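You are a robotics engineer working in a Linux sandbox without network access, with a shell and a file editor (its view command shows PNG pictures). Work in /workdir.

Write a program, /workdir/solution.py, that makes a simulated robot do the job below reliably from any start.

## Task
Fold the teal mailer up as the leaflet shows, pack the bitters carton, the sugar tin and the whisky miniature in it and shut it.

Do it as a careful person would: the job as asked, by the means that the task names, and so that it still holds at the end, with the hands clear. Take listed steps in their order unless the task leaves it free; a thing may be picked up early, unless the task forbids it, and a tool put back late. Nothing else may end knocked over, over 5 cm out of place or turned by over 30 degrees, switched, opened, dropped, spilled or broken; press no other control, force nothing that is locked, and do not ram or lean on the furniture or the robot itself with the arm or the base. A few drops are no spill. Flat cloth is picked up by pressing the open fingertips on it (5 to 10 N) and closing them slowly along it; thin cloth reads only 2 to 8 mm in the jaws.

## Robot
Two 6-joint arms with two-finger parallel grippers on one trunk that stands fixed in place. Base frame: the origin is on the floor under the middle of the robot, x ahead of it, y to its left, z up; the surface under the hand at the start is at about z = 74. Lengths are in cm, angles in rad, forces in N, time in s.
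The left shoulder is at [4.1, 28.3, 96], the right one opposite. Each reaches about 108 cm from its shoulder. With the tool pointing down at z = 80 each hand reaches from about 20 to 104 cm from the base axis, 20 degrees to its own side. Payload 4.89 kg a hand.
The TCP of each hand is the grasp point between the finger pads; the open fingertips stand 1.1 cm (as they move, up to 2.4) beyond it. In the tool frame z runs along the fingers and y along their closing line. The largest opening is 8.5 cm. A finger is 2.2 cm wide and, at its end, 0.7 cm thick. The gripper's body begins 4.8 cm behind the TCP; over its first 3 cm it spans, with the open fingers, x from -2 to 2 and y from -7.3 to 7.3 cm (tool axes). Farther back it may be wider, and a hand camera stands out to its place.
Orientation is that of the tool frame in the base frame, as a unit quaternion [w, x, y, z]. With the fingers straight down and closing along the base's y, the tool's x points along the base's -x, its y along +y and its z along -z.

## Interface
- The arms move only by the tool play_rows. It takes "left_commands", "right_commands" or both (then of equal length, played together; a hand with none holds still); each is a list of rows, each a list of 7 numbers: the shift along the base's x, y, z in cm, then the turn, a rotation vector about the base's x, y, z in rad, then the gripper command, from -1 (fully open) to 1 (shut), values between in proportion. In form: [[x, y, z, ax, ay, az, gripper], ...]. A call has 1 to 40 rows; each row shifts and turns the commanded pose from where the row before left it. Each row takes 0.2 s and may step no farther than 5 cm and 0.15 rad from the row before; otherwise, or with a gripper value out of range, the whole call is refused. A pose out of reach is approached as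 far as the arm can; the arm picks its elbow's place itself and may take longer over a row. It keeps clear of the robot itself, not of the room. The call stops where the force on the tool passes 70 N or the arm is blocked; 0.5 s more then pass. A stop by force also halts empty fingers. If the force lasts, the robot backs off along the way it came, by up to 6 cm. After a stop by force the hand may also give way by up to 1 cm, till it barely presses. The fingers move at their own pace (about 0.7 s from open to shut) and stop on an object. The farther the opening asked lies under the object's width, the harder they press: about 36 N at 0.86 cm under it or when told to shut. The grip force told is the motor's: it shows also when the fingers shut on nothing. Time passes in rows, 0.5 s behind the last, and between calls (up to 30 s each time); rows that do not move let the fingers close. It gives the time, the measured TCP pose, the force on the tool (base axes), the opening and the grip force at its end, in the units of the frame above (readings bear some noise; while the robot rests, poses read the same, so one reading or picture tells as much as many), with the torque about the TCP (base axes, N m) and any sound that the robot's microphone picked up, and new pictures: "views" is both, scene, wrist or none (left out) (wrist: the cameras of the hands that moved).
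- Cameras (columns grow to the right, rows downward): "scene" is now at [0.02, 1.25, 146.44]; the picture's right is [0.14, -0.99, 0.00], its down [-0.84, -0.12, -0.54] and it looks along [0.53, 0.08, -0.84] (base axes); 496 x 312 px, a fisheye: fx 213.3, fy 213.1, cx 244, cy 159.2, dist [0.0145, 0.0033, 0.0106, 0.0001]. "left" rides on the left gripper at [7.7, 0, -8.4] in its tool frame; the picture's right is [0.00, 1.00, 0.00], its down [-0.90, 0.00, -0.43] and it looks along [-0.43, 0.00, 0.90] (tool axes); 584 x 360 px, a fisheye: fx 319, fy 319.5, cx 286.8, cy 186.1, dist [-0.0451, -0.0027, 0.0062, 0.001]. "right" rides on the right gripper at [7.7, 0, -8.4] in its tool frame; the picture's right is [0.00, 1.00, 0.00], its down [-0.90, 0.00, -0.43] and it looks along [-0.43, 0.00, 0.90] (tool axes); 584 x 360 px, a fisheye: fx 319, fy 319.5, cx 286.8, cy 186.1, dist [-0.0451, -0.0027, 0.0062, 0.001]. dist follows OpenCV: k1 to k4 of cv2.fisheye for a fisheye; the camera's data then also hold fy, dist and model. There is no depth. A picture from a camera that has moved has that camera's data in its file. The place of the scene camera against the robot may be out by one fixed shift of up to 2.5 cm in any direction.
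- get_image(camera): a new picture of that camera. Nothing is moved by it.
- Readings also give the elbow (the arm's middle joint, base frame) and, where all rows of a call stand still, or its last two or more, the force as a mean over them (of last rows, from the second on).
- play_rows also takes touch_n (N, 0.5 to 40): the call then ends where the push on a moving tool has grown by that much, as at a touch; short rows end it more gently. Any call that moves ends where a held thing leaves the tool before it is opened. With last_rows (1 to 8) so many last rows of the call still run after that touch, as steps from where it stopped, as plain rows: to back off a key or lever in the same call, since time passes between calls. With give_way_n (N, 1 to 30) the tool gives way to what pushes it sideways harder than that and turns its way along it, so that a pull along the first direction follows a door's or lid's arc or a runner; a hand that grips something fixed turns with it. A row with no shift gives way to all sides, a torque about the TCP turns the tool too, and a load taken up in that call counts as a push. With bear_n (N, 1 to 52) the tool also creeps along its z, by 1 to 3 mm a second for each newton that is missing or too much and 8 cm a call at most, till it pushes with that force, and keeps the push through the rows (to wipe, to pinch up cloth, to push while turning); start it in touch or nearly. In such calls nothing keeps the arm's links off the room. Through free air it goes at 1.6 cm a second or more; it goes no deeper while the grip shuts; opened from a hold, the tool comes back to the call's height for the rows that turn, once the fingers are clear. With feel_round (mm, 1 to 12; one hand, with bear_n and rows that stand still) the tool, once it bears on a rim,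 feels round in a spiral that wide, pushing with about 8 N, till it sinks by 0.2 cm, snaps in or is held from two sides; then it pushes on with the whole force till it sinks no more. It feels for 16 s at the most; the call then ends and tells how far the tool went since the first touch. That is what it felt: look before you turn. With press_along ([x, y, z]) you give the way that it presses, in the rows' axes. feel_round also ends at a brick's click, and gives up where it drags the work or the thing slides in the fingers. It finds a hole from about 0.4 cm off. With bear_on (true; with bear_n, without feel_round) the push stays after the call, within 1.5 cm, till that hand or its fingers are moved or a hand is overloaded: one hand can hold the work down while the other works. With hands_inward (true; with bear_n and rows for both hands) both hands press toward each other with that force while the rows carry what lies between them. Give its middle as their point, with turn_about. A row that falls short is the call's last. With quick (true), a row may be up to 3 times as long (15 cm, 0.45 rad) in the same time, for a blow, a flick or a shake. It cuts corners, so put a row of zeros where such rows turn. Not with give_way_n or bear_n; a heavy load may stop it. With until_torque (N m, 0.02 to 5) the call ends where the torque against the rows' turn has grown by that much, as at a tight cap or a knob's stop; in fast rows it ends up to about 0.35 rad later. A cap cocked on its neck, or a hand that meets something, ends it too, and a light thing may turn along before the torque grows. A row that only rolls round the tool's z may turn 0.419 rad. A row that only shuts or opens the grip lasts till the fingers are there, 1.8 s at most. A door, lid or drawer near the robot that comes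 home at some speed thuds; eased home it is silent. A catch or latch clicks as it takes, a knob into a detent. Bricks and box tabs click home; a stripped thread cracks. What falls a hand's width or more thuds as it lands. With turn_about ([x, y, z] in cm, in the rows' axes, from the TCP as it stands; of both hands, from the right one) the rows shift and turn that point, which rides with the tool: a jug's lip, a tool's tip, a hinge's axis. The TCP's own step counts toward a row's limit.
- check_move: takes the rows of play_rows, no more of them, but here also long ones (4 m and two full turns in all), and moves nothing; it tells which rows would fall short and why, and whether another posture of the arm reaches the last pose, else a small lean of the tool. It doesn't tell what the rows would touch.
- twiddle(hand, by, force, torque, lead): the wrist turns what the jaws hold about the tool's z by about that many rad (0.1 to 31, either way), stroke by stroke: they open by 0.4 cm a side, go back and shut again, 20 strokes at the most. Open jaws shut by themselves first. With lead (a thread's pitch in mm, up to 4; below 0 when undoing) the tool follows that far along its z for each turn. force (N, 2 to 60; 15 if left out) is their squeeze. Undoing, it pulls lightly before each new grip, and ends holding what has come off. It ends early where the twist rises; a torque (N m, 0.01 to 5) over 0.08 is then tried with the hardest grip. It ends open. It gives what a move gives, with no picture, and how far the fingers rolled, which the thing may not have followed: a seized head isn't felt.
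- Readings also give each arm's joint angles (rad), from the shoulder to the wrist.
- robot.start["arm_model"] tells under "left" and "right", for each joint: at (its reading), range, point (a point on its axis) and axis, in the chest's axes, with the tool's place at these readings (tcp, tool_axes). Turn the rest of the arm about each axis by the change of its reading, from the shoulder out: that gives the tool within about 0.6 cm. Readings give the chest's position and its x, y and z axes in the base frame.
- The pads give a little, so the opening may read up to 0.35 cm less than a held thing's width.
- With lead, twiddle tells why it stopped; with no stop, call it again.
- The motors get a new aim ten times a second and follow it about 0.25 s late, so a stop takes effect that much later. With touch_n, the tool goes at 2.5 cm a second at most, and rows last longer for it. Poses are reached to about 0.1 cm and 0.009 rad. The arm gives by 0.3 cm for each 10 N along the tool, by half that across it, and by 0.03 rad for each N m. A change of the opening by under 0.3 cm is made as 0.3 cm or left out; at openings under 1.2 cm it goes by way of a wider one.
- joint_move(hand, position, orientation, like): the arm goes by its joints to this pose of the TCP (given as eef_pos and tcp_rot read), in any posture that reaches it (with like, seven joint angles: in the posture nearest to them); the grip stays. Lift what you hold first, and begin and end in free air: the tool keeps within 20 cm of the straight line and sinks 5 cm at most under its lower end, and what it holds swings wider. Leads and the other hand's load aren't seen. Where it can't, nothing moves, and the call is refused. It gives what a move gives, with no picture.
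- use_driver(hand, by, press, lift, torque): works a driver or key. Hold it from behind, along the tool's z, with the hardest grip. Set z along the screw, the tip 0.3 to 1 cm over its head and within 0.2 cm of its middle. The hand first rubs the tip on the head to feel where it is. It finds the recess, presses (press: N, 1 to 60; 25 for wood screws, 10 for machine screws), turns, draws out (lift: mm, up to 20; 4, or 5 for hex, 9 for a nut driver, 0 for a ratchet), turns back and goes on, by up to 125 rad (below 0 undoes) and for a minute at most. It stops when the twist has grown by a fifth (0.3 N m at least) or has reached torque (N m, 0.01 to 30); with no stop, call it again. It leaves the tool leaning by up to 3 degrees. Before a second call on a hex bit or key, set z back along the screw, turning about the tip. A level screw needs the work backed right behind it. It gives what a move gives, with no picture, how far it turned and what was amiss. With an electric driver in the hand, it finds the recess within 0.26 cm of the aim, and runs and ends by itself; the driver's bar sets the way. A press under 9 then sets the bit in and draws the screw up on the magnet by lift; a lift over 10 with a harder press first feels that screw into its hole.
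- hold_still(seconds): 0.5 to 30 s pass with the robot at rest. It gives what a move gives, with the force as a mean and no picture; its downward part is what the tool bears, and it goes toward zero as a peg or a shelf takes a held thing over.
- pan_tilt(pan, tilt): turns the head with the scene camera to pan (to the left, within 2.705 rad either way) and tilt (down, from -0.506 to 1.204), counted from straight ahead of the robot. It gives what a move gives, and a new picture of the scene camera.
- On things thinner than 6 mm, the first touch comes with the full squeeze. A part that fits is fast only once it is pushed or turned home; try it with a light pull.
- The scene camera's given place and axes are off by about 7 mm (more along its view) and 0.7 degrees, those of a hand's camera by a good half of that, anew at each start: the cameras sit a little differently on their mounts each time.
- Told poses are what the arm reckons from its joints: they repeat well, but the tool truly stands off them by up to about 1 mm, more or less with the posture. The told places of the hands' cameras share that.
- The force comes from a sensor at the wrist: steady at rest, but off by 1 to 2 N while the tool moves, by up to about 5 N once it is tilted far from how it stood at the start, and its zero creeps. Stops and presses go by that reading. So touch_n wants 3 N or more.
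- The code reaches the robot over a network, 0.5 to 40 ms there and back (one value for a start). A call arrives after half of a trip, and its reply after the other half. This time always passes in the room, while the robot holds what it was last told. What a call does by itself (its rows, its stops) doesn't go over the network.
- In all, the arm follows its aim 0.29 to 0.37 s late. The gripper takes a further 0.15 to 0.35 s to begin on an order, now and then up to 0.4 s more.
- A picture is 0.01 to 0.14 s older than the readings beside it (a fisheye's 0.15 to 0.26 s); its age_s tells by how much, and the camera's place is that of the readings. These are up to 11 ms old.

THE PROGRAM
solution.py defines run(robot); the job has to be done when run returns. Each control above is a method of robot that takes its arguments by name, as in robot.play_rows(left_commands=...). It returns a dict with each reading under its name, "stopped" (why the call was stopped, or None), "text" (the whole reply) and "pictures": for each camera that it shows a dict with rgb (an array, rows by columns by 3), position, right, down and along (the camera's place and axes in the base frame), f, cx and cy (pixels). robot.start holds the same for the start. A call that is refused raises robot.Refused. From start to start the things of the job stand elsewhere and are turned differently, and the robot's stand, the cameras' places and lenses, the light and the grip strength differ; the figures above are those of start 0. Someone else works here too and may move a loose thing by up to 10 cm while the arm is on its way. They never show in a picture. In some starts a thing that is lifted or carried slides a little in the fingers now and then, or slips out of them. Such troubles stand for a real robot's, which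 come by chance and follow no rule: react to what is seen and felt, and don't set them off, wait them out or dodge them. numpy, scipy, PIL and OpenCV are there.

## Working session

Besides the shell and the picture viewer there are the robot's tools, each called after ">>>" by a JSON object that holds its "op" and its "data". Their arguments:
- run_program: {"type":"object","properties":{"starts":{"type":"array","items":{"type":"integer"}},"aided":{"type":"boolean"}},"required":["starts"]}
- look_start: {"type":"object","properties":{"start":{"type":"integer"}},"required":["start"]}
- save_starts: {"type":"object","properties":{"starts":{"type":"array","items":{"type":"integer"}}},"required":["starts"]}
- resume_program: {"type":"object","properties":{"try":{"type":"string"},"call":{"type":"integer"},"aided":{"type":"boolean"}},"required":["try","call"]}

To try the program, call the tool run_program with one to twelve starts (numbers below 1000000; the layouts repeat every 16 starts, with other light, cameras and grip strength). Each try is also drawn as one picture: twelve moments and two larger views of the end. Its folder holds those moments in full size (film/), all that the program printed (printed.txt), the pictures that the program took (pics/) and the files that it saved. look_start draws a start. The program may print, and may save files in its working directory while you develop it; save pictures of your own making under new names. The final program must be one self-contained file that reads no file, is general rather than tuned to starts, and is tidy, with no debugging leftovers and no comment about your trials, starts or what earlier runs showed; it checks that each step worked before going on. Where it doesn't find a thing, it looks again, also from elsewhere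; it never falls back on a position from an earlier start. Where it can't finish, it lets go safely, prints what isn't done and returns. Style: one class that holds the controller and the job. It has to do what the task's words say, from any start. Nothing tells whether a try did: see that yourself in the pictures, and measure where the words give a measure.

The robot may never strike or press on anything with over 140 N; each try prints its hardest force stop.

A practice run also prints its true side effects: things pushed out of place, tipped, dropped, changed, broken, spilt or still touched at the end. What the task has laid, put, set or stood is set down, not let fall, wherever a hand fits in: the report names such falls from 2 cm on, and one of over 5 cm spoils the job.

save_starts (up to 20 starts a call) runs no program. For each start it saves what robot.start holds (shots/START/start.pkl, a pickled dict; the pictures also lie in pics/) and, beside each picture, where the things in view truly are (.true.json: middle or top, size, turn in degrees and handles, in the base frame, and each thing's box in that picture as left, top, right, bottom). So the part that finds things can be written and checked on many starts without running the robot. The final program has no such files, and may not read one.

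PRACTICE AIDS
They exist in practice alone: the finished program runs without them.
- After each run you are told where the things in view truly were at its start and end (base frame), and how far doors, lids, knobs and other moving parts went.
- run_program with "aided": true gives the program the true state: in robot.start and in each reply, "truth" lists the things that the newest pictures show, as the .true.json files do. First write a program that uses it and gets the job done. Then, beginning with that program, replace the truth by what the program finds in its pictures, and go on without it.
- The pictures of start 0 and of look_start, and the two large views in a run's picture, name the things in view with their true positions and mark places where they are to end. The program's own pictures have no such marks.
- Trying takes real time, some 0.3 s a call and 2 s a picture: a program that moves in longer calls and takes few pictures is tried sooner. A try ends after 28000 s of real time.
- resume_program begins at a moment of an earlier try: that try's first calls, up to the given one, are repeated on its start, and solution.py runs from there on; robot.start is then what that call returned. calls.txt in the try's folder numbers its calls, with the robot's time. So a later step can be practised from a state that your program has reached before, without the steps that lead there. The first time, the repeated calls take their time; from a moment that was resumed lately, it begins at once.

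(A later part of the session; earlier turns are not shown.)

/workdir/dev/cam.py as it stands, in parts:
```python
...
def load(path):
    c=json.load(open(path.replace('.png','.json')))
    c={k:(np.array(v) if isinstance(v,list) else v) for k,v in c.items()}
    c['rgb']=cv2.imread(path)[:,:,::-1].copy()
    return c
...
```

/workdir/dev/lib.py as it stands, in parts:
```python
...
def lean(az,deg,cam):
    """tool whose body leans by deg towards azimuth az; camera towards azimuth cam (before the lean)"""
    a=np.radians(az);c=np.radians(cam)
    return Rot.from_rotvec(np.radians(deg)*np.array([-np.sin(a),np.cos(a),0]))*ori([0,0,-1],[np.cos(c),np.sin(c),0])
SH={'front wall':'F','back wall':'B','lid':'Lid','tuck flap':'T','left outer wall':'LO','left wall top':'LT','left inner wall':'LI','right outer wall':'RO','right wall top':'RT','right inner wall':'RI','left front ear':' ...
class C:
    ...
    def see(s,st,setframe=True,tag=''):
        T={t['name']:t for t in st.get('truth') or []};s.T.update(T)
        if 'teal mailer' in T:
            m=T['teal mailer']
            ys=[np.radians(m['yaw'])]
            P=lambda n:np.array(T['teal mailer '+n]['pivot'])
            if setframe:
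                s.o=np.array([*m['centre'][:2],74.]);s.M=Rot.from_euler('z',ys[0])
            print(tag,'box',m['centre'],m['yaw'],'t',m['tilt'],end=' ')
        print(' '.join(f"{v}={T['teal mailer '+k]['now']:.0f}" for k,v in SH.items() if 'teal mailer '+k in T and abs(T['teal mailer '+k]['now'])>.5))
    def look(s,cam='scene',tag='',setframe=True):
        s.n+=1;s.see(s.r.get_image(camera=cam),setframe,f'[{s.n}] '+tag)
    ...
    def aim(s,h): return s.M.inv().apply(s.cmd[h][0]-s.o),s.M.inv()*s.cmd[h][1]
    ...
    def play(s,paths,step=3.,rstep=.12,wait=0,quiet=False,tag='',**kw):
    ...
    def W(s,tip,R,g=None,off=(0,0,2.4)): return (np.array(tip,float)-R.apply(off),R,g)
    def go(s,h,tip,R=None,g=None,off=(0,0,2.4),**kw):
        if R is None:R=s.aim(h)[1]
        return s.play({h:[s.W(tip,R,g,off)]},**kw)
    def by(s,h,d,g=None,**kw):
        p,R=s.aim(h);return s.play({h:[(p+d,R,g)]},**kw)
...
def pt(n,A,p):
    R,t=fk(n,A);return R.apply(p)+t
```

View /workdir/tmp/m.png

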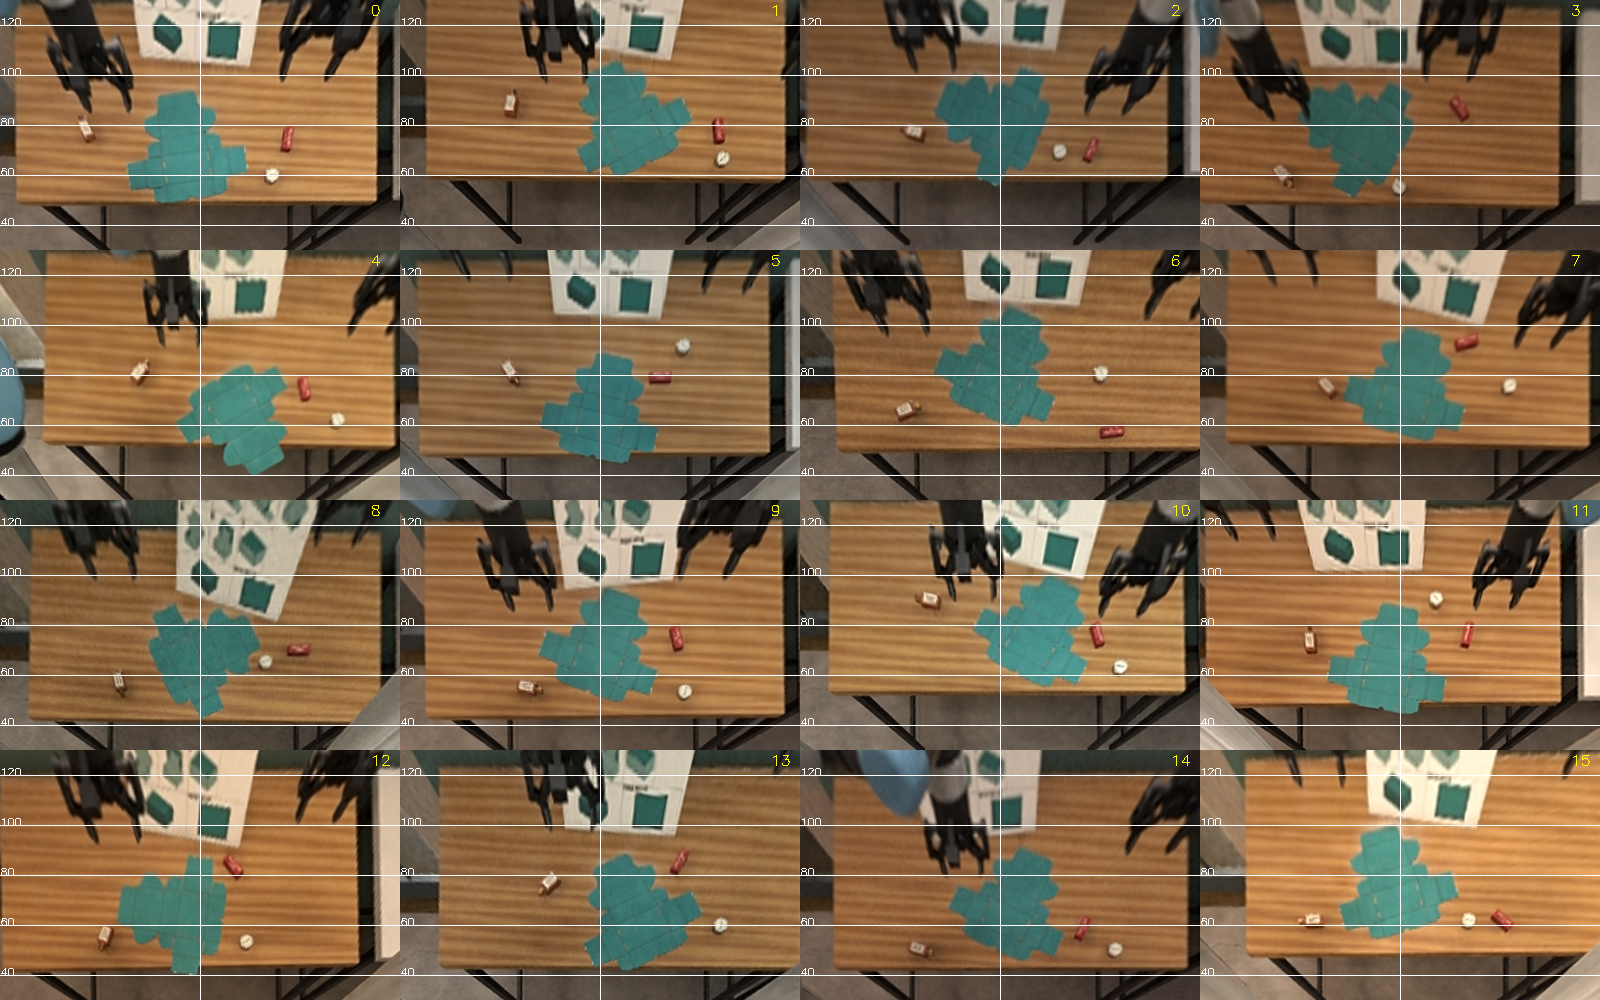

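```bash
cd /workdir
cat > dev/arm.py <<'E'
import numpy as np, pickle
from scipy.spatial.transform import Rotation as Rot
AM=pickle.load(open('/workdir/shots/0/start.pkl','rb'))['arm_model']
class Arm:
    def __init__(s,h):
        m=AM[h];k=[0,1,3,4,5,6]
        s.q0=np.array(m['at'])[k];s.rng=np.array(m['range'])[k];s.pt=np.array(m['point'])[k]+[0,0,96];s.ax=np.array(m['axis'])[k]
        s.ax/=np.linalg.norm(s.ax,axis=1)[:,None]
        s.tcp=np.array(m['tcp'])+[0,0,96];s.R=Rot.from_matrix(np.array(m['tool_axes']).T).as_matrix()
    def fk(s,q):
        R=np.eye(3);t=np.zeros(3);P=[];A=[]
        Qs=Rot.from_rotvec(s.ax*(q-s.q0)[:,None]).as_matrix()
        for i in range(6):
            P.append(R@s.pt[i]+t);A.append(R@s.ax[i])
            t=t+R@(s.pt[i]-Qs[i]@s.pt[i]);R=R@Qs[i]
        return R@s.tcp+t,R@s.R,np.array(P),np.array(A)
    def ik(s,p,R,q=None):
        q=(s.q0 if q is None else q).copy()
        for it in range(60):
            t,Q,P,A=s.fk(q)
            e=np.r_[p-t,20*Rot.from_matrix(R@Q.T).as_rotvec()]
            if np.linalg.norm(e)<.01:break
            J=np.r_[np.cross(A,t-P).T,20*A.T]
            dq=J.T@np.linalg.solve(J@J.T+.5*np.eye(6),e)
            q+=dq*min(1,.4/np.abs(dq).max())
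            q[2]=max(q[2],.035)
        return q,np.linalg.norm(e)
if __name__=='__main__':
    from lib import *
    a=Arm('left')
    for x0 in (50,66):
      for name,yaw,tip,R in [('lift',45,(0,30,0),lean(90,0,-90)),('45',45,(0,21,16),lean(90,45,-90)),('100',45,(0,0,21),lean(90,45,-90)),('135',45,(0,2,4),lean(90,25,-90)),
        ('side',0,(-24,0,0),lean(180,0,180)),('side45',0,(-18,0,9),lean(180,45,180)),('home',0,(-7,0,2),lean(0,15,180))]:
        M=Rot.from_euler('z',np.radians(yaw-90));p=M.apply(np.array(tip)-R.apply([0,0,2.4]))+[x0,0,74]
        q,e=a.ik(p,(M*R).as_matrix());print(x0,name,p,q,round(e,2))
E
cd dev && python3 arm.py; cd ..
cat > dev/steps.py <<'E'
from lib import *
OPEN=(0,0,1.1)
def setbox(c,x,y,yaw):
    c.o=np.array([x,y,74.]);c.M=Rot.from_euler('z',np.radians(yaw))
def drag(c,h,x,y,yaw,n=12):
    "hand h already bears on the base; carry the box frame to the new pose"
    p,R=c.aim(h);y0=np.degrees(c.M.as_rotvec()[2]);d=c.M.inv().apply([x-c.o[0],y-c.o[1],0]);W=[]
    for t in np.linspace(0,1,7)[1:]:
        Q=Rot.from_euler('z',np.radians(yaw-y0)*t);W.append((Q.apply(p)+d*t,Q*R,None))
    c.play({h:W},bear_n=n,press_along=[0,0,-1],step=.8,rstep=.06,tag='drag')
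def press(c,h,n=20,on=True):
    c.by(h,[0,0,-2],touch_n=4,step=.5,quiet=True)
    c.by(h,[0,0,0],bear_n=n,bear_on=on,wait=4,press_along=[0,0,-1],tag='bear')
E
cat > solution.py <<'E'
import sys; sys.path.insert(0,'/workdir/dev')
from steps import *
def run(robot):
    c=C(robot)
    c.play({'right':[c.W([0,0,6],lean(0,0,-90),-1,OPEN)],'left':[c.W([-25,0,12],lean(180,60,0)*Rot.from_euler('z',0),1)]},quiet=True) if 0 else None
    c.play({'right':[c.W([0,-1,6],lean(0,0,-90),-1,OPEN)],'left':[c.W([-24,-3,14],lean(180,35,-90),1)]},quiet=True,views='wrist')
    c.go('right',[0,-1,1],off=OPEN,quiet=True)
    press(c,'right',12,False)
    drag(c,'right',57,3,-45)
    c.by('right',[0,0,2],quiet=True)
    c.look('scene')
    c.play({'right':[c.W([0,-4,1.5],lean(-90,40,-90),-1,(1.1,0,1.1))],'left':[c.W([-10,25,14],lean(90,-2,-90),1),c.W([0,31,5],lean(90,-2,-90),1)]},views='wrist')
    c.go('right',[0,-4,1],off=(1.1,0,1.1),quiet=True)
    press(c,'right',20)
    c.go('left',[0,30.8,1.],quiet=True)
    c.by('left',[0,0,-2],touch_n=3,step=.2,tag='table')
    c.by('left',[0,-2,0],touch_n=3,step=.15,tag='edge')
    fw=list(c.M.apply([0,-1,0]))
    c.by('left',[0,0,0],bear_n=4,press_along=fw,wait=4,tag='bear')
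    off=(1.1,0,2.4)
    p0=c.tip('left',off);print(p0)
    L=p0[1]-5.66
    def P(a,lam):
        a=np.radians(a);return c.W([0,5.66+L*np.cos(a),p0[2]+L*np.sin(a)],lean(90,lam,-90),1,off)
    c.play({'left':[P(a,-2+a*2) for a in range(1,9)]},bear_n=4,press_along=fw,step=.25,tag='8',views='wrist')
E
```

```text
50 lift [71.21 21.21 76.4 ] [0.11 0.74 1.59 2.33 1.57 0.9 ] 0.0
50 45 [66.05 16.05 91.7 ] [0.01 0.7  1.23 1.32 1.04 0.62] 0.01
50 100 [51.2  1.2 96.7] [0.25 0.44 1.56 1.53 0.92 0.88] 0.0
50 135 [52.13  2.13 80.18] [0.33 0.58 1.77 2.14 1.18 1.08] 0.0
50 side [50.  24.  76.4] [ 0.1   0.41  2.23  2.64  1.57 -1.47] 0.0
50 side45 [50.  19.7 84.7] [-0.19  0.28  2.31  2.4   0.8  -1.84] 0.0
50 home [50.    6.38 78.32] [ 0.54  0.57  1.83  2.26  1.8  -1.02] 0.01
66 lift [87.21 21.21 76.4 ] [0.09 1.06 0.94 2.   1.57 0.88] 0.0
66 45 [82.05 16.05 91.7 ] [0.   1.39 0.04 0.68 1.04 0.62] 5.85
66 100 [67.2  1.2 96.7] [0.2  0.79 0.96 1.25 0.94 0.82] 0.0
66 135 [68.13  2.13 80.18] [0.26 0.85 1.25 1.87 1.2  1.01] 0.0
66 side [66.  24.  76.4] [ 0.08  0.64  1.78  2.42  1.57 -1.49] 0.0
66 side45 [66.  19.7 84.7] [-0.14  0.55  1.85  2.26  0.79 -1.76] 0.01
66 home [66.    6.38 78.32] [ 0.43  0.79  1.41  2.09  1.81 -1.13] 0.0
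```

>>> {"op": "run_program", "data": {"starts": [0], "aided": true}}

```text
start 0: the program ran to its end; ended at 31 s after 16 calls; force stops 0; side effects: wj gift is still touched; wj gift flap is still touched; picture: runs/011_start0/film.png
truly, at the start (base frame, cm): teal mailer middle [60.6, 5.2, 74.1], turned -81.0 degrees; bitters carton middle [70.7, -33.0, 74.9], turned -9.0 degrees; teal mailer inside top [61.0, 5.3, 74.3], turned -81.0 degrees; sugar tin middle [56.6, -27.0, 74.9], turned -95.0 degrees; whisky miniature middle [75.1, 43.9, 75.0], turned 24.0 degrees; teal mailer left inner wall middle [57.7, 24.7, 74.1], turned to 0.0 degrees (shut 90.0, open 0.0); teal mailer left wall top middle [58.2, 21.2, 74.1], turned to 0.0 degrees (shut 90.0, open 0.0); teal mailer left front ear middle [50.2, 15.3, 74.1], turned to -0.0 degrees (shut 90.0, open 0.0); teal mailer left outer wall middle [58.8, 17.7, 74.1], turned to -0.0 degrees (shut 90.0, open 0.0); teal mailer left back ear middle [67.6, 17.9, 74.1], turned to 0.0 degrees (shut 90.0, open 0.0); teal mailer front wall middle [51.9, 3.9, 74.1], turned to 0.0 degrees (shut 90.0, open 0.0); teal mailer right inner wall middle [63.6, -14.3, 74.1], turned to 0.0 degrees (shut 90.0, open 0.0); teal mailer right front ear middle [53.7, -7.5, 74.1], turned to -0.0 degrees (shut 90.0, open 0.0); teal mailer right wall top middle [63.0, -10.8, 74.1], turned to 0.0 degrees (shut 90.0, open 0.0); teal mailer back wall middle [69.4, 6.5, 74.1], turned to -0.0 degrees (shut 90.0, open 0.0); teal mailer right outer wall middle [62.5, -7.2, 74.1], turned to -0.0 degrees (shut 90.0, open 0.0)
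truly, at the end (base frame, cm): teal mailer middle [58.5, 4.0, 74.1], turned -74.0 degrees; bitters carton middle [70.7, -33.0, 74.9], turned -9.0 degrees; teal mailer inside top [58.9, 4.1, 74.3], turned -74.0 degrees; whisky miniature middle [75.1, 43.9, 75.0], turned 24.0 degrees; teal mailer front wall middle [50.0, 1.6, 74.2], turned to 0.3 degrees (shut 90.0, open 0.0); teal mailer tuck flap middle [83.4, 10.9, 76.8], turned to 1.3 degrees (shut 90.0, open 0.0); teal mailer right front ear middle [53.2, -9.4, 74.2], turned to 0.3 degrees (shut 90.0, open 0.0); teal mailer left front ear middle [47.0, 12.7, 74.2], turned to 0.0 degrees (shut 90.0, open 0.0); teal mailer back wall middle [67.1, 6.4, 74.4], turned to 3.8 degrees (shut 90.0, open 0.0); teal mailer right outer wall middle [61.9, -8.1, 74.2], turned to 0.1 degrees (shut 90.0, open 0.0); teal mailer lid middle [75.5, 8.7, 75.5], turned to 5.2 degrees (shut 90.0, open 0.0); teal mailer left outer wall middle [55.2, 16.2, 74.2], turned to 0.0 degrees (shut 90.0, open 0.0); teal mailer right wall top middle [62.9, -11.6, 74.2], turned to -0.1 degrees (shut 90.0, open 0.0); teal mailer left wall top middle [54.2, 19.6, 74.2], turned to -0.0 degrees (shut 90.0, open 0.0); teal mailer right lid wing middle [78.3, -1.5, 75.5], turned to 0.3 degrees (shut 90.0, open 0.0); teal mailer right back ear middle [70.1, -4.7, 74.4], turned to 0.1 degrees (shut 90.0, open 0.0)
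truly, parts that move: teal mailer left inner wall turns from 90 (shut) to 0 (open) degrees: 0 at the start, 0 to 0 on the way, -0 at the end; teal mailer left wall top turns from 90 (shut) to 0 (open) degrees: 0 at the start, 0 to 0 on the way, -0 at the end; teal mailer left front ear turns from 90 (shut) to 0 (open) degrees: -0 at the start, -0 to -0 on the way, 0 at the end; teal mailer left outer wall turns from 90 (shut) to 0 (open) degrees: -0 at the start, -0 to 0.1 on the way, 0 at the end; teal mailer left back ear turns from 90 (shut) to 0 (open) degrees: 0 at the start, 0 to 0.3 on the way, 0.3 at the end; teal mailer front wall turns from 90 (shut) to 0 (open) degrees: 0 at the start, 0 to 0.3 on the way, 0.3 at the end; teal mailer right inner wall turns from 90 (shut) to 0 (open) degrees: 0 at the start, 0 to 0 on the way, 0 at the end; teal mailer right front ear turns from 90 (shut) to 0 (open) degrees: -0 at the start, -0 to 0.3 on the way, 0.3 at the end
 box [60.6, 5.2, 74.1] -81.0 t 0 
    box [60.6, 5.2, 74.1] -81.0 t 0 
[3]  r: tip[-0.05 -1.03 -1.  ] err[-0.05 -0.02  1.3 ] 0.1d F[ 0.46 -0.28  1.2 ] stopped in row 4 (right hand): TOUCH
[4] bear r: tip[-0.08 -1.01 -1.05] F[ 1.4  -2.73 10.73] 
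[5] drag r: tip[ 2.11 -4.56 -1.39] err[-0.02  0.19 -0.34] 0.4d F[-1.57  3.49  8.7 ] 
[6]  r: tip[ 2.21 -4.77  0.11] err[ 0.1  -0.19 -0.5 ] 0.7d F[-0.4   0.06 -0.5 ] stopped in row 1 (right hand): the held thing left the tool; the commanded pose is now the measured one
[7]  box [58.6, 4.0, 74.1] -75.0 t 0 
[8]  r: tip[ 0.11 -2.54  1.27] err[ 0.13 -0.21  0.07] 0.9d F[ 1.58 -1.05 -0.4 ] l: tip[-0.1  31.09  5.05] F[ 0.31 -0.39 -0.3 ] 
    box [58.6, 4.0, 74.1] -75.0 t 0 
[10]  r: tip[ 0.1  -2.51 -0.02] err[ 0.12 -0.17  1.28] 0.9d F[ 1.52 -0.51  0.8 ] stopped in row 4 (right hand): TOUCH
[11] bear r: tip[ 0.09 -2.49 -0.05] err[ 0.11 -0.17 -0.06] 0.7d F[ 2.78 -2.54 16.76] 
[13] table l: tip[-0.03 30.78 -0.06] err[-0.03 -0.02  0.94] 0.2d F[ 0.19 -0.05  0.  ] stopped in row 8 (left hand): TOUCH
[14] edge l: tip[-0.02 30.04 -0.01] err[-0.02  1.23  0.05] 0.3d F[ 0.44  1.64 -0.3 ] stopped in row 8 (left hand): TOUCH
[15] bear l: tip[-0.03 30.03 -0.02] F[ 0.98  3.82 -0.12] 
[-0.03 28.94 -0.06]
[16] 8 l: tip[-0.05 29.71  2.89] F[1.7  7.52 0.2 ] 
    box [58.5, 4.0, 74.1] -74.0 t 0 B=4 Lid=5 T=1
```

```bash
cd /workdir
cat > dev/job.py <<'E'
"""Fold a roll-end mailer, pack three things in it and shut it."""
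import re

import cv2
import numpy as np
from scipy.spatial.transform import Rotation as Rot

LEFT, RIGHT = -1, 1
HAND = {LEFT: "left", RIGHT: "right"}
OPEN = 8.5
CARD = 0.28
DOWN = Rot.from_matrix(np.diag([-1.0, 1.0, -1.0]))


def spin(degrees):
    return Rot.from_euler("z", degrees, degrees=True)


def tip_reach(opening):
    """How far the fingertips stand beyond the TCP."""
    return np.sqrt(5.75 ** 2 - (opening / 2 - 0.57) ** 2) - 3.32


def attitude(pose):
    """A pose is [fingertip x, y, z, lean x, lean y, roll, opening]; the lean is that of the tool's body."""
    return Rot.from_rotvec([-pose[4], pose[3], 0], degrees=True) * spin(pose[5]) * DOWN


def tcp_of(pose):
    return pose[:3] - attitude(pose).apply([0, 0, tip_reach(pose[6])])


class Job:
    def __init__(self, robot):
        self.robot = robot
        self.state = robot.start
        self.aim = {side: self.measured(side) for side in HAND}
        self.table = 74.0
        self.box = np.array([60.0, 0.0, -90.0])

    # ------------------------------------------------------------------ arms
    def measured(self, side):
        name = HAND[side]
        w, x, y, z = self.state[name + "_tcp_rot"]
        turn = Rot.from_quat([x, y, z, w])
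        back = -turn.apply([0, 0, 1])
        flat = np.hypot(back[0], back[1]) + 1e-9
        lean = back[:2] / flat * np.degrees(np.arctan2(flat, back[2]))
        rest = Rot.from_rotvec([lean[1], -lean[0], 0], degrees=True) * turn * DOWN.inv()
        opening = float(np.clip(self.state[name + "_grip_width"], 0, OPEN))
        tip = np.array(self.state[name + "_eef_pos"]) - back * tip_reach(opening)
        return np.array([*tip, *lean, rest.as_rotvec(degrees=True)[2], opening])

    def resync(self, side):
        """Take the measured pose for the commanded one; the opening asked stays."""
        pose = self.measured(side)
        opening = self.aim[side][6]
        pose[:3] += attitude(pose).apply([0, 0, tip_reach(opening) - tip_reach(pose[6])])
        pose[6] = opening
        self.aim[side] = pose

    def force(self, side):
        name = HAND[side]
        return np.array(self.state.get(name + "_mean force", self.state[name + "_contact_force"]))

    def play(self, paths, step=4.0, turn=8.0, wait=0, **options):
        """Lead the hands through their poses together; tells why it stopped, if it did."""
        tracks = {side: [] for side in paths}
        last = {side: self.aim[side] for side in paths}
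        for k in range(max(map(len, paths.values()))):
            goal = {side: np.array(path[min(k, len(path) - 1)], float) for side, path in paths.items()}
            count = 1
            for side in paths:
                change = goal[side] - last[side]
                angle = np.linalg.norm(change[3:5]) + abs(change[5])
                count = max(count, np.linalg.norm(change[:3]) / step, angle / turn)
            for side in paths:
                tracks[side] += list(np.linspace(last[side], goal[side], int(np.ceil(count - 1e-6)) + 1)[1:])
            last = goal
        for side in paths:
            tracks[side] += [last[side]] * wait
        done, total = 0, len(next(iter(tracks.values())))
        while done < total:
            part = {side: [self.aim[side]] + track[done:done + 40] for side, track in tracks.items()}
            rows = {HAND[side] + "_commands": self.rows(poses) for side, poses in part.items()}
            self.state = self.robot.play_rows(**rows, **options)
            stopped = self.state["stopped"]
            for side, poses in part.items():
                self.aim[side] = poses[-1]
                error = self.measured(side) - poses[-1]
                astray = np.linalg.norm(error[:2]) > 0.13 or abs(error[2]) > 0.13 or np.abs(error[3:6]).max() > 0.6
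                if stopped or "bear_n" in options or (astray and np.linalg.norm(self.force(side)) < 2.5):
                    self.resync(side)
            if stopped:
                return stopped
            done += 40
        return None

    @staticmethod
    def rows(poses):
        rows = []
        for a, b in zip(poses, poses[1:]):
            turn = (attitude(b) * attitude(a).inv()).as_rotvec()
            rows.append([float(v) for v in (*(tcp_of(b) - tcp_of(a)), *turn, np.clip(1 - 2 * b[6] / OPEN, -1, 1))])
        return rows

    def move(self, paths, **options):
        """Like play, but goes on to the end where an empty hand is told to have lost a thing."""
        stopped = self.play(paths, **options)
        for _ in range(3):
            if not stopped or "left the tool" not in stopped:
                break
            side = next(iter(paths))
            nearest = np.argmin([np.linalg.norm((p - self.aim[side])[:3]) for p in paths[side]])
            paths = {side: path[min(nearest, len(path) - 1):] for side, path in paths.items()}
            stopped = self.play(paths, **options)
        return stopped

    def shifted(self, side, shift, opening=None):
        """The hand's pose, shifted along the mailer's axes."""
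        pose = self.aim[side].copy()
        pose[:3] += self.along(shift)
        if opening is not None:
            pose[:3] += attitude(pose).apply([0, 0, tip_reach(opening) - tip_reach(pose[6])])
            pose[6] = opening
        return pose

    def along(self, vector):
        return spin(self.box[2]).apply(vector)

    def local(self, point):
        return spin(-self.box[2]).apply(point[:3] - np.array([*self.box[:2], self.table]))

    def at(self, point, lean=(0, 0), roll=0, opening=0, corner=(0, 0)):
        """A pose given in the mailer's frame, of the fingertip or of a corner of it."""
        place = self.along(point) + [*self.box[:2], self.table]
        pose = np.array([*place, *self.along([*lean, 0])[:2], roll + (self.box[2] + 270) % 360 - 180, opening])
        pose[:3] -= attitude(pose).apply([*corner, 0])
        return pose

    def corner(self, side, corner=(0, 0)):
        """Where a corner of the fingertip is in the mailer's frame."""
        pose = self.measured(side)
        return self.local(pose[:3] + attitude(pose).apply([*corner, 0]))

    def touch(self, side, shift, force=3.5, step=0.3):
        return self.play({side: [self.shifted(side, shift)]}, step=step, touch_n=force) is not None

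    def hold_down(self, side, force):
        self.play({side: [self.shifted(side, [0, 0, -1.0])]}, step=0.4, touch_n=4)
        self.play({side: [self.aim[side]]}, wait=3, bear_n=force, bear_on=True, press_along=[0, 0, -1])

    def note(self, text):
        pass

    # --------------------------------------------------------------- folding
    def lift_edge(self, side, point, roll, lean_to, height):
        """Get a flat panel's edge off the table by the grip of the pad's narrow side on it."""
        inward = [-side, 0, 0]
        corner = (1.1 if roll * side < 0 else -1.1, 0)
        x, y = point
        self.move({side: [self.at([x + side * 0.8, y, 0.6], (-2 * side, 0), roll, 0, corner)]})
        self.touch(side, [0, 0, -1.2], step=0.25)
        self.touch(side, [-side * 1.8, 0, 0], step=0.2)
        x, y, z = self.corner(side, corner)
        self.note("edge")
        path = [self.at([x, y, z + height * t], (side * (lean_to * t - 2), 0), roll, 0, corner)
                for t in np.linspace(0, 1, 11)]
        self.play({side: path[:1] * 3 + path}, step=0.4, bear_n=4, press_along=list(self.along(inward)))
        self.note("lifted")
        return corner

    def raise_back_wall(self):
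        side, roll = LEFT, 90
        self.move({RIGHT: [self.at([1.5, -3.8, 6], (0, -40), 0, OPEN), self.at([1.5, -3.8, 0.8], (0, -40), 0, OPEN, (1.1, 0))],
                   side: [self.at([-16, 18.6, 8], (0, 0), roll), self.at([-15, 18.6, 3], (0, 0), roll)]})
        self.hold_down(RIGHT, 30)
        corner = self.lift_edge(side, (-13.05, 18.6), roll, 22, 2.2)
        x, y, z = self.corner(side, corner)
        path = [self.at([x + 0.25 * t, y - 0.3 * t, z + 0.8 * t], (-20 - 40 * t, 0), roll, 0, corner)
                for t in np.linspace(0, 1, 7)]
        self.play({side: path}, step=0.5)
        self.note("leaned")
        path = []
        for angle in np.arange(12, 143, 5):
            depth = min(2.5, 0.5 + (angle - 12) / 8)
            a = np.radians(angle)
            behind = 1.1 * abs(np.cos(a)) + 0.9 * np.sin(a) + depth * 0.58 * max(0, np.cos(a))
            path.append(self.at([-13.05 + depth, 5.66 + 13 * np.cos(a) + behind * np.sin(a),
                                 13 * np.sin(a) - behind * np.cos(a)], (-60, 0), roll))
        self.play({side: path[:6]}, step=1.3)
        self.note("under")
        self.play({side: path[6:16]}, step=2)
        self.note("90")
        self.play({side: path[16:]}, step=2, wait=30)
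        self.note("over")
        self.play({side: path[:9:-3]}, step=3)
        self.note("back")
E
cat > dev/aid.py <<'E'
import sys, numpy as np
from job import *
np.set_printoptions(precision=2,suppress=True,linewidth=200)
SH={'front wall':'F','back wall':'B','lid':'Lid','tuck flap':'T','left outer wall':'LO','left wall top':'LT','left inner wall':'LI','right outer wall':'RO','right wall top':'RT','right inner wall':'RI','left front ear':'LFe','right front ear':'RFe','left back ear':'LBe','right back ear':'RBe','left lid wing':'LW','right lid wing':'RW'}
class Counter:
    def __init__(s,r): s.r=r;s.n=0;s.start=r.start;s.Refused=r.Refused
    def __getattr__(s,k):
        f=getattr(s.r,k)
        def g(**kw):
            s.n+=1;out=f(**kw)
            extra=[l for l in out.get('text','').split('\n') if any(w in l for w in('sound','heard','short','blocked','reach','passed','near')) and k!='check_move']
            if extra: print('   !',s.n,' | '.join(extra)[:200])
            return out
        return g
class Aid(Job):
    cams=('scene',)
    def __init__(s,robot):
        super().__init__(Counter(robot));s.T={};s.last={};s.read(robot.start,True)
    def read(s,st,frame=False):
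        T={t['name']:t for t in st.get('truth') or []};s.T.update(T);out=''
        if 'teal mailer' in T:
            m=T['teal mailer'];b=np.array([*m['centre'][:2],m['yaw']])
            if frame: s.box=b
            elif np.abs(b-s.box).max()>.15 or m['tilt']: out+=f"box{b} t{m['tilt']} "
        return out+' '.join(f"{v}={T['teal mailer '+k]['now']:.0f}" for k,v in SH.items() if 'teal mailer '+k in T and abs(T['teal mailer '+k]['now'])>1.5)
    def sync(s,cam='scene'):
        t=s.read(s.robot.get_image(camera=cam),True);print(f'[{s.robot.n}] sync',s.box,t)
    def note(s,text):
        t=' / '.join(s.read(s.robot.get_image(camera=c)) for c in s.cams)
        h=' '.join(f"{HAND[k][0]}{s.corner(k)}F{spin(-s.box[2]).apply(s.force(k)).round(1)}" for k in HAND)
        print(f'[{s.robot.n}] {text}: {h} {t}'.replace('  ',' ').replace('  ',' '))
    def drag2(s,pl,pr,goal,n=7):
        s.move({LEFT:[s.at([*pl,6]),s.at([*pl,.8])],RIGHT:[s.at([*pr,6]),s.at([*pr,.8])]})
        s.play({k:[s.shifted(k,[0,0,-.5])] for k in HAND},step=.3,wait=4,bear_n=n,press_along=[0,0,-1])
        s.note('pressed')
        b0=s.box.copy();z={k:s.corner(k)[2] for k in HAND};P={LEFT:[],RIGHT:[]}
        for t in np.linspace(0,1,7)[1:]:
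            s.box=b0+t*(np.array(goal)-b0)
            P[LEFT].append(s.at([*pl,z[LEFT]]));P[RIGHT].append(s.at([*pr,z[RIGHT]]))
        s.play(P,step=1.2,bear_n=n,press_along=[0,0,-1])
        s.note('dragged')
        s.move({k:[s.shifted(k,[0,0,8])] for k in HAND})
E
cat > solution.py <<'E'
import sys; sys.path.insert(0,'/workdir/dev')
from aid import *
def run(robot):
    j=Aid(robot)
    j.drag2((-13,0),(13,0),(56,3,-90))
    j.sync()
    j.raise_back_wall()
E
```

```text
(no output)
```

>>> {"op": "run_program", "data": {"starts": [0], "aided": true}}

```text
start 0: the program ran to its end; ended at 41 s after 27 calls; force stops 0; side effects: wj gift is still touched; picture: runs/012_start0/film.png
truly, at the start (base frame, cm): teal mailer middle [60.6, 5.2, 74.1], turned -81.0 degrees; bitters carton middle [70.7, -33.0, 74.9], turned -9.0 degrees; teal mailer inside top [61.0, 5.3, 74.3], turned -81.0 degrees; sugar tin middle [56.6, -27.0, 74.9], turned -95.0 degrees; whisky miniature middle [75.1, 43.9, 75.0], turned 24.0 degrees; teal mailer left inner wall middle [57.7, 24.7, 74.1], turned to 0.0 degrees (shut 90.0, open 0.0); teal mailer left wall top middle [58.2, 21.2, 74.1], turned to 0.0 degrees (shut 90.0, open 0.0); teal mailer left front ear middle [50.2, 15.3, 74.1], turned to -0.0 degrees (shut 90.0, open 0.0); teal mailer left outer wall middle [58.8, 17.7, 74.1], turned to -0.0 degrees (shut 90.0, open 0.0); teal mailer left back ear middle [67.6, 17.9, 74.1], turned to 0.0 degrees (shut 90.0, open 0.0); teal mailer front wall middle [51.9, 3.9, 74.1], turned to 0.0 degrees (shut 90.0, open 0.0); teal mailer right inner wall middle [63.6, -14.3, 74.1], turned to 0.0 degrees (shut 90.0, open 0.0); teal mailer right front ear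 middle [53.7, -7.5, 74.1], turned to -0.0 degrees (shut 90.0, open 0.0); teal mailer right wall top middle [63.0, -10.8, 74.1], turned to 0.0 degrees (shut 90.0, open 0.0); teal mailer back wall middle [69.4, 6.5, 74.1], turned to -0.0 degrees (shut 90.0, open 0.0); teal mailer right outer wall middle [62.5, -7.2, 74.1], turned to -0.0 degrees (shut 90.0, open 0.0)
truly, at the end (base frame, cm): teal mailer middle [57.6, 3.6, 74.1], turned -87.0 degrees; bitters carton middle [70.7, -33.0, 74.9], turned -9.0 degrees; teal mailer inside top [58.0, 3.6, 74.3], turned -87.0 degrees; sugar tin middle [56.6, -27.0, 74.9], turned -95.0 degrees; whisky miniature middle [75.1, 43.9, 75.0], turned 24.0 degrees; teal mailer front wall middle [48.8, 3.1, 74.2], turned to 0.1 degrees (shut 90.0, open 0.0); teal mailer right front ear middle [49.5, -8.4, 74.2], turned to 0.0 degrees (shut 90.0, open 0.0); teal mailer right outer wall middle [58.3, -9.0, 74.2], turned to 0.0 degrees (shut 90.0, open 0.0); teal mailer back wall middle [66.5, 4.1, 74.2], turned to -0.0 degrees (shut 90.0, open 0.0); teal mailer left back ear middle [65.7, 15.6, 74.2], turned to 0.0 degrees (shut 90.0, open 0.0); teal mailer left lid wing middle [74.7, 15.2, 74.3], turned to 3.3 degrees (shut 90.0, open 0.0); teal mailer left front ear middle [48.2, 14.6, 74.2], turned to 0.0 degrees (shut 90.0, open 0.0); teal mailer left outer wall middle [56.9, 16.2, 74.2], turned to 0.0 degrees (shut 90.0, open 0.0); teal mailer right wall top middle [58.5, -12.6, 74.2], turned to 0.4 degrees (shut 90.0, open 0.0); teal mailer right back ear middle [67.0, -7.4, 74.2], turned to 0.0 degrees (shut 90.0, open 0.0); teal mailer left wall top middle [56.7, 19.7, 74.2], turned to 0.3 degrees (shut 90.0, open 0.0)
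truly, parts that move: teal mailer left inner wall turns from 90 (shut) to 0 (open) degrees: 0 at the start, 0 to 0 on the way, -0 at the end; teal mailer left wall top turns from 90 (shut) to 0 (open) degrees: 0 at the start, 0 to 0.4 on the way, 0.3 at the end; teal mailer left front ear turns from 90 (shut) to 0 (open) degrees: -0 at the start, -0 to -0 on the way, 0 at the end; teal mailer left outer wall turns from 90 (shut) to 0 (open) degrees: -0 at the start, -0 to -0 on the way, 0 at the end; teal mailer left back ear turns from 90 (shut) to 0 (open) degrees: 0 at the start, 0 to 0 on the way, 0 at the end; teal mailer front wall turns from 90 (shut) to 0 (open) degrees: 0 at the start, 0 to 0.1 on the way, 0.1 at the end; teal mailer right inner wall turns from 90 (shut) to 0 (open) degrees: 0 at the start, 0 to 0 on the way, -0 at the end; teal mailer right front ear turns from 90 (shut) to 0 (open) degrees: -0 at the start, -0 to -0 on the way, 0 at the end
[3] pressed: l[-12.94 0.03 0.21]F[-1. -1.9 9.1] r[12.99 -0.01 0.28]F[ 0.7 -2.2 8.8] 
[5] dragged: l[-13.11 0.1 0.2 ]F[-2.9 2.2 8.1] r[12.93 0.25 0.27]F[-0.2 3.4 6.6] box[ 57.6 3.6 -86. ] t0 
[7] sync [ 57.6   3.6 -86. ] 
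[14] edge: l[-14.83 18.49 -0.06]F[1.1 0. 1.6] r[ 1.48 -2.92 0.91]F[ 3.1 -3.1 31. ] 
[16] lifted: l[-14.3 18.54 1.69]F[-5.3 0.4 -0.8] r[ 1.48 -2.89 0.92]F[ 4.6 -0.6 31.3] box[ 57.6 3.6 -87. ] t0 B=2 LW=17
[18] leaned: l[-13.35 18.18 1.97]F[-1.2 -3. -0.8] r[ 1.48 -2.89 0.92]F[ 4.4 -0.4 31.4] box[ 57.6 3.6 -87. ] t0 LW=4
[20] under: l[-10.38 17.57 5.78]F[-1. -2.7 -1. ] r[ 1.48 -2.89 0.92]F[ 4.5 -0.6 31.5] box[ 57.6 3.6 -87. ] t0 LW=3
[22] 90: l[-10.39 7.4 12.95]F[-1.1 -2.3 -0.9] r[ 1.48 -2.89 0.92]F[ 3.6 -0.1 31.2] box[ 57.6 3.6 -87. ] t0 
[25] over: l[-10.35 -3.68 9.12]F[-1.1 -2.8 -0.4] r[ 1.47 -2.89 0.92]F[ 3.7 -0.4 31.5] box[ 57.6 3.6 -87. ] t0 
[27] back: l[-10.35 12.39 11.23]F[-0.7 -2.5 -0.2] r[ 1.47 -2.89 0.92]F[ 3.4 -1.4 31.8] box[ 57.6 3.6 -87. ] t0 LW=3
```

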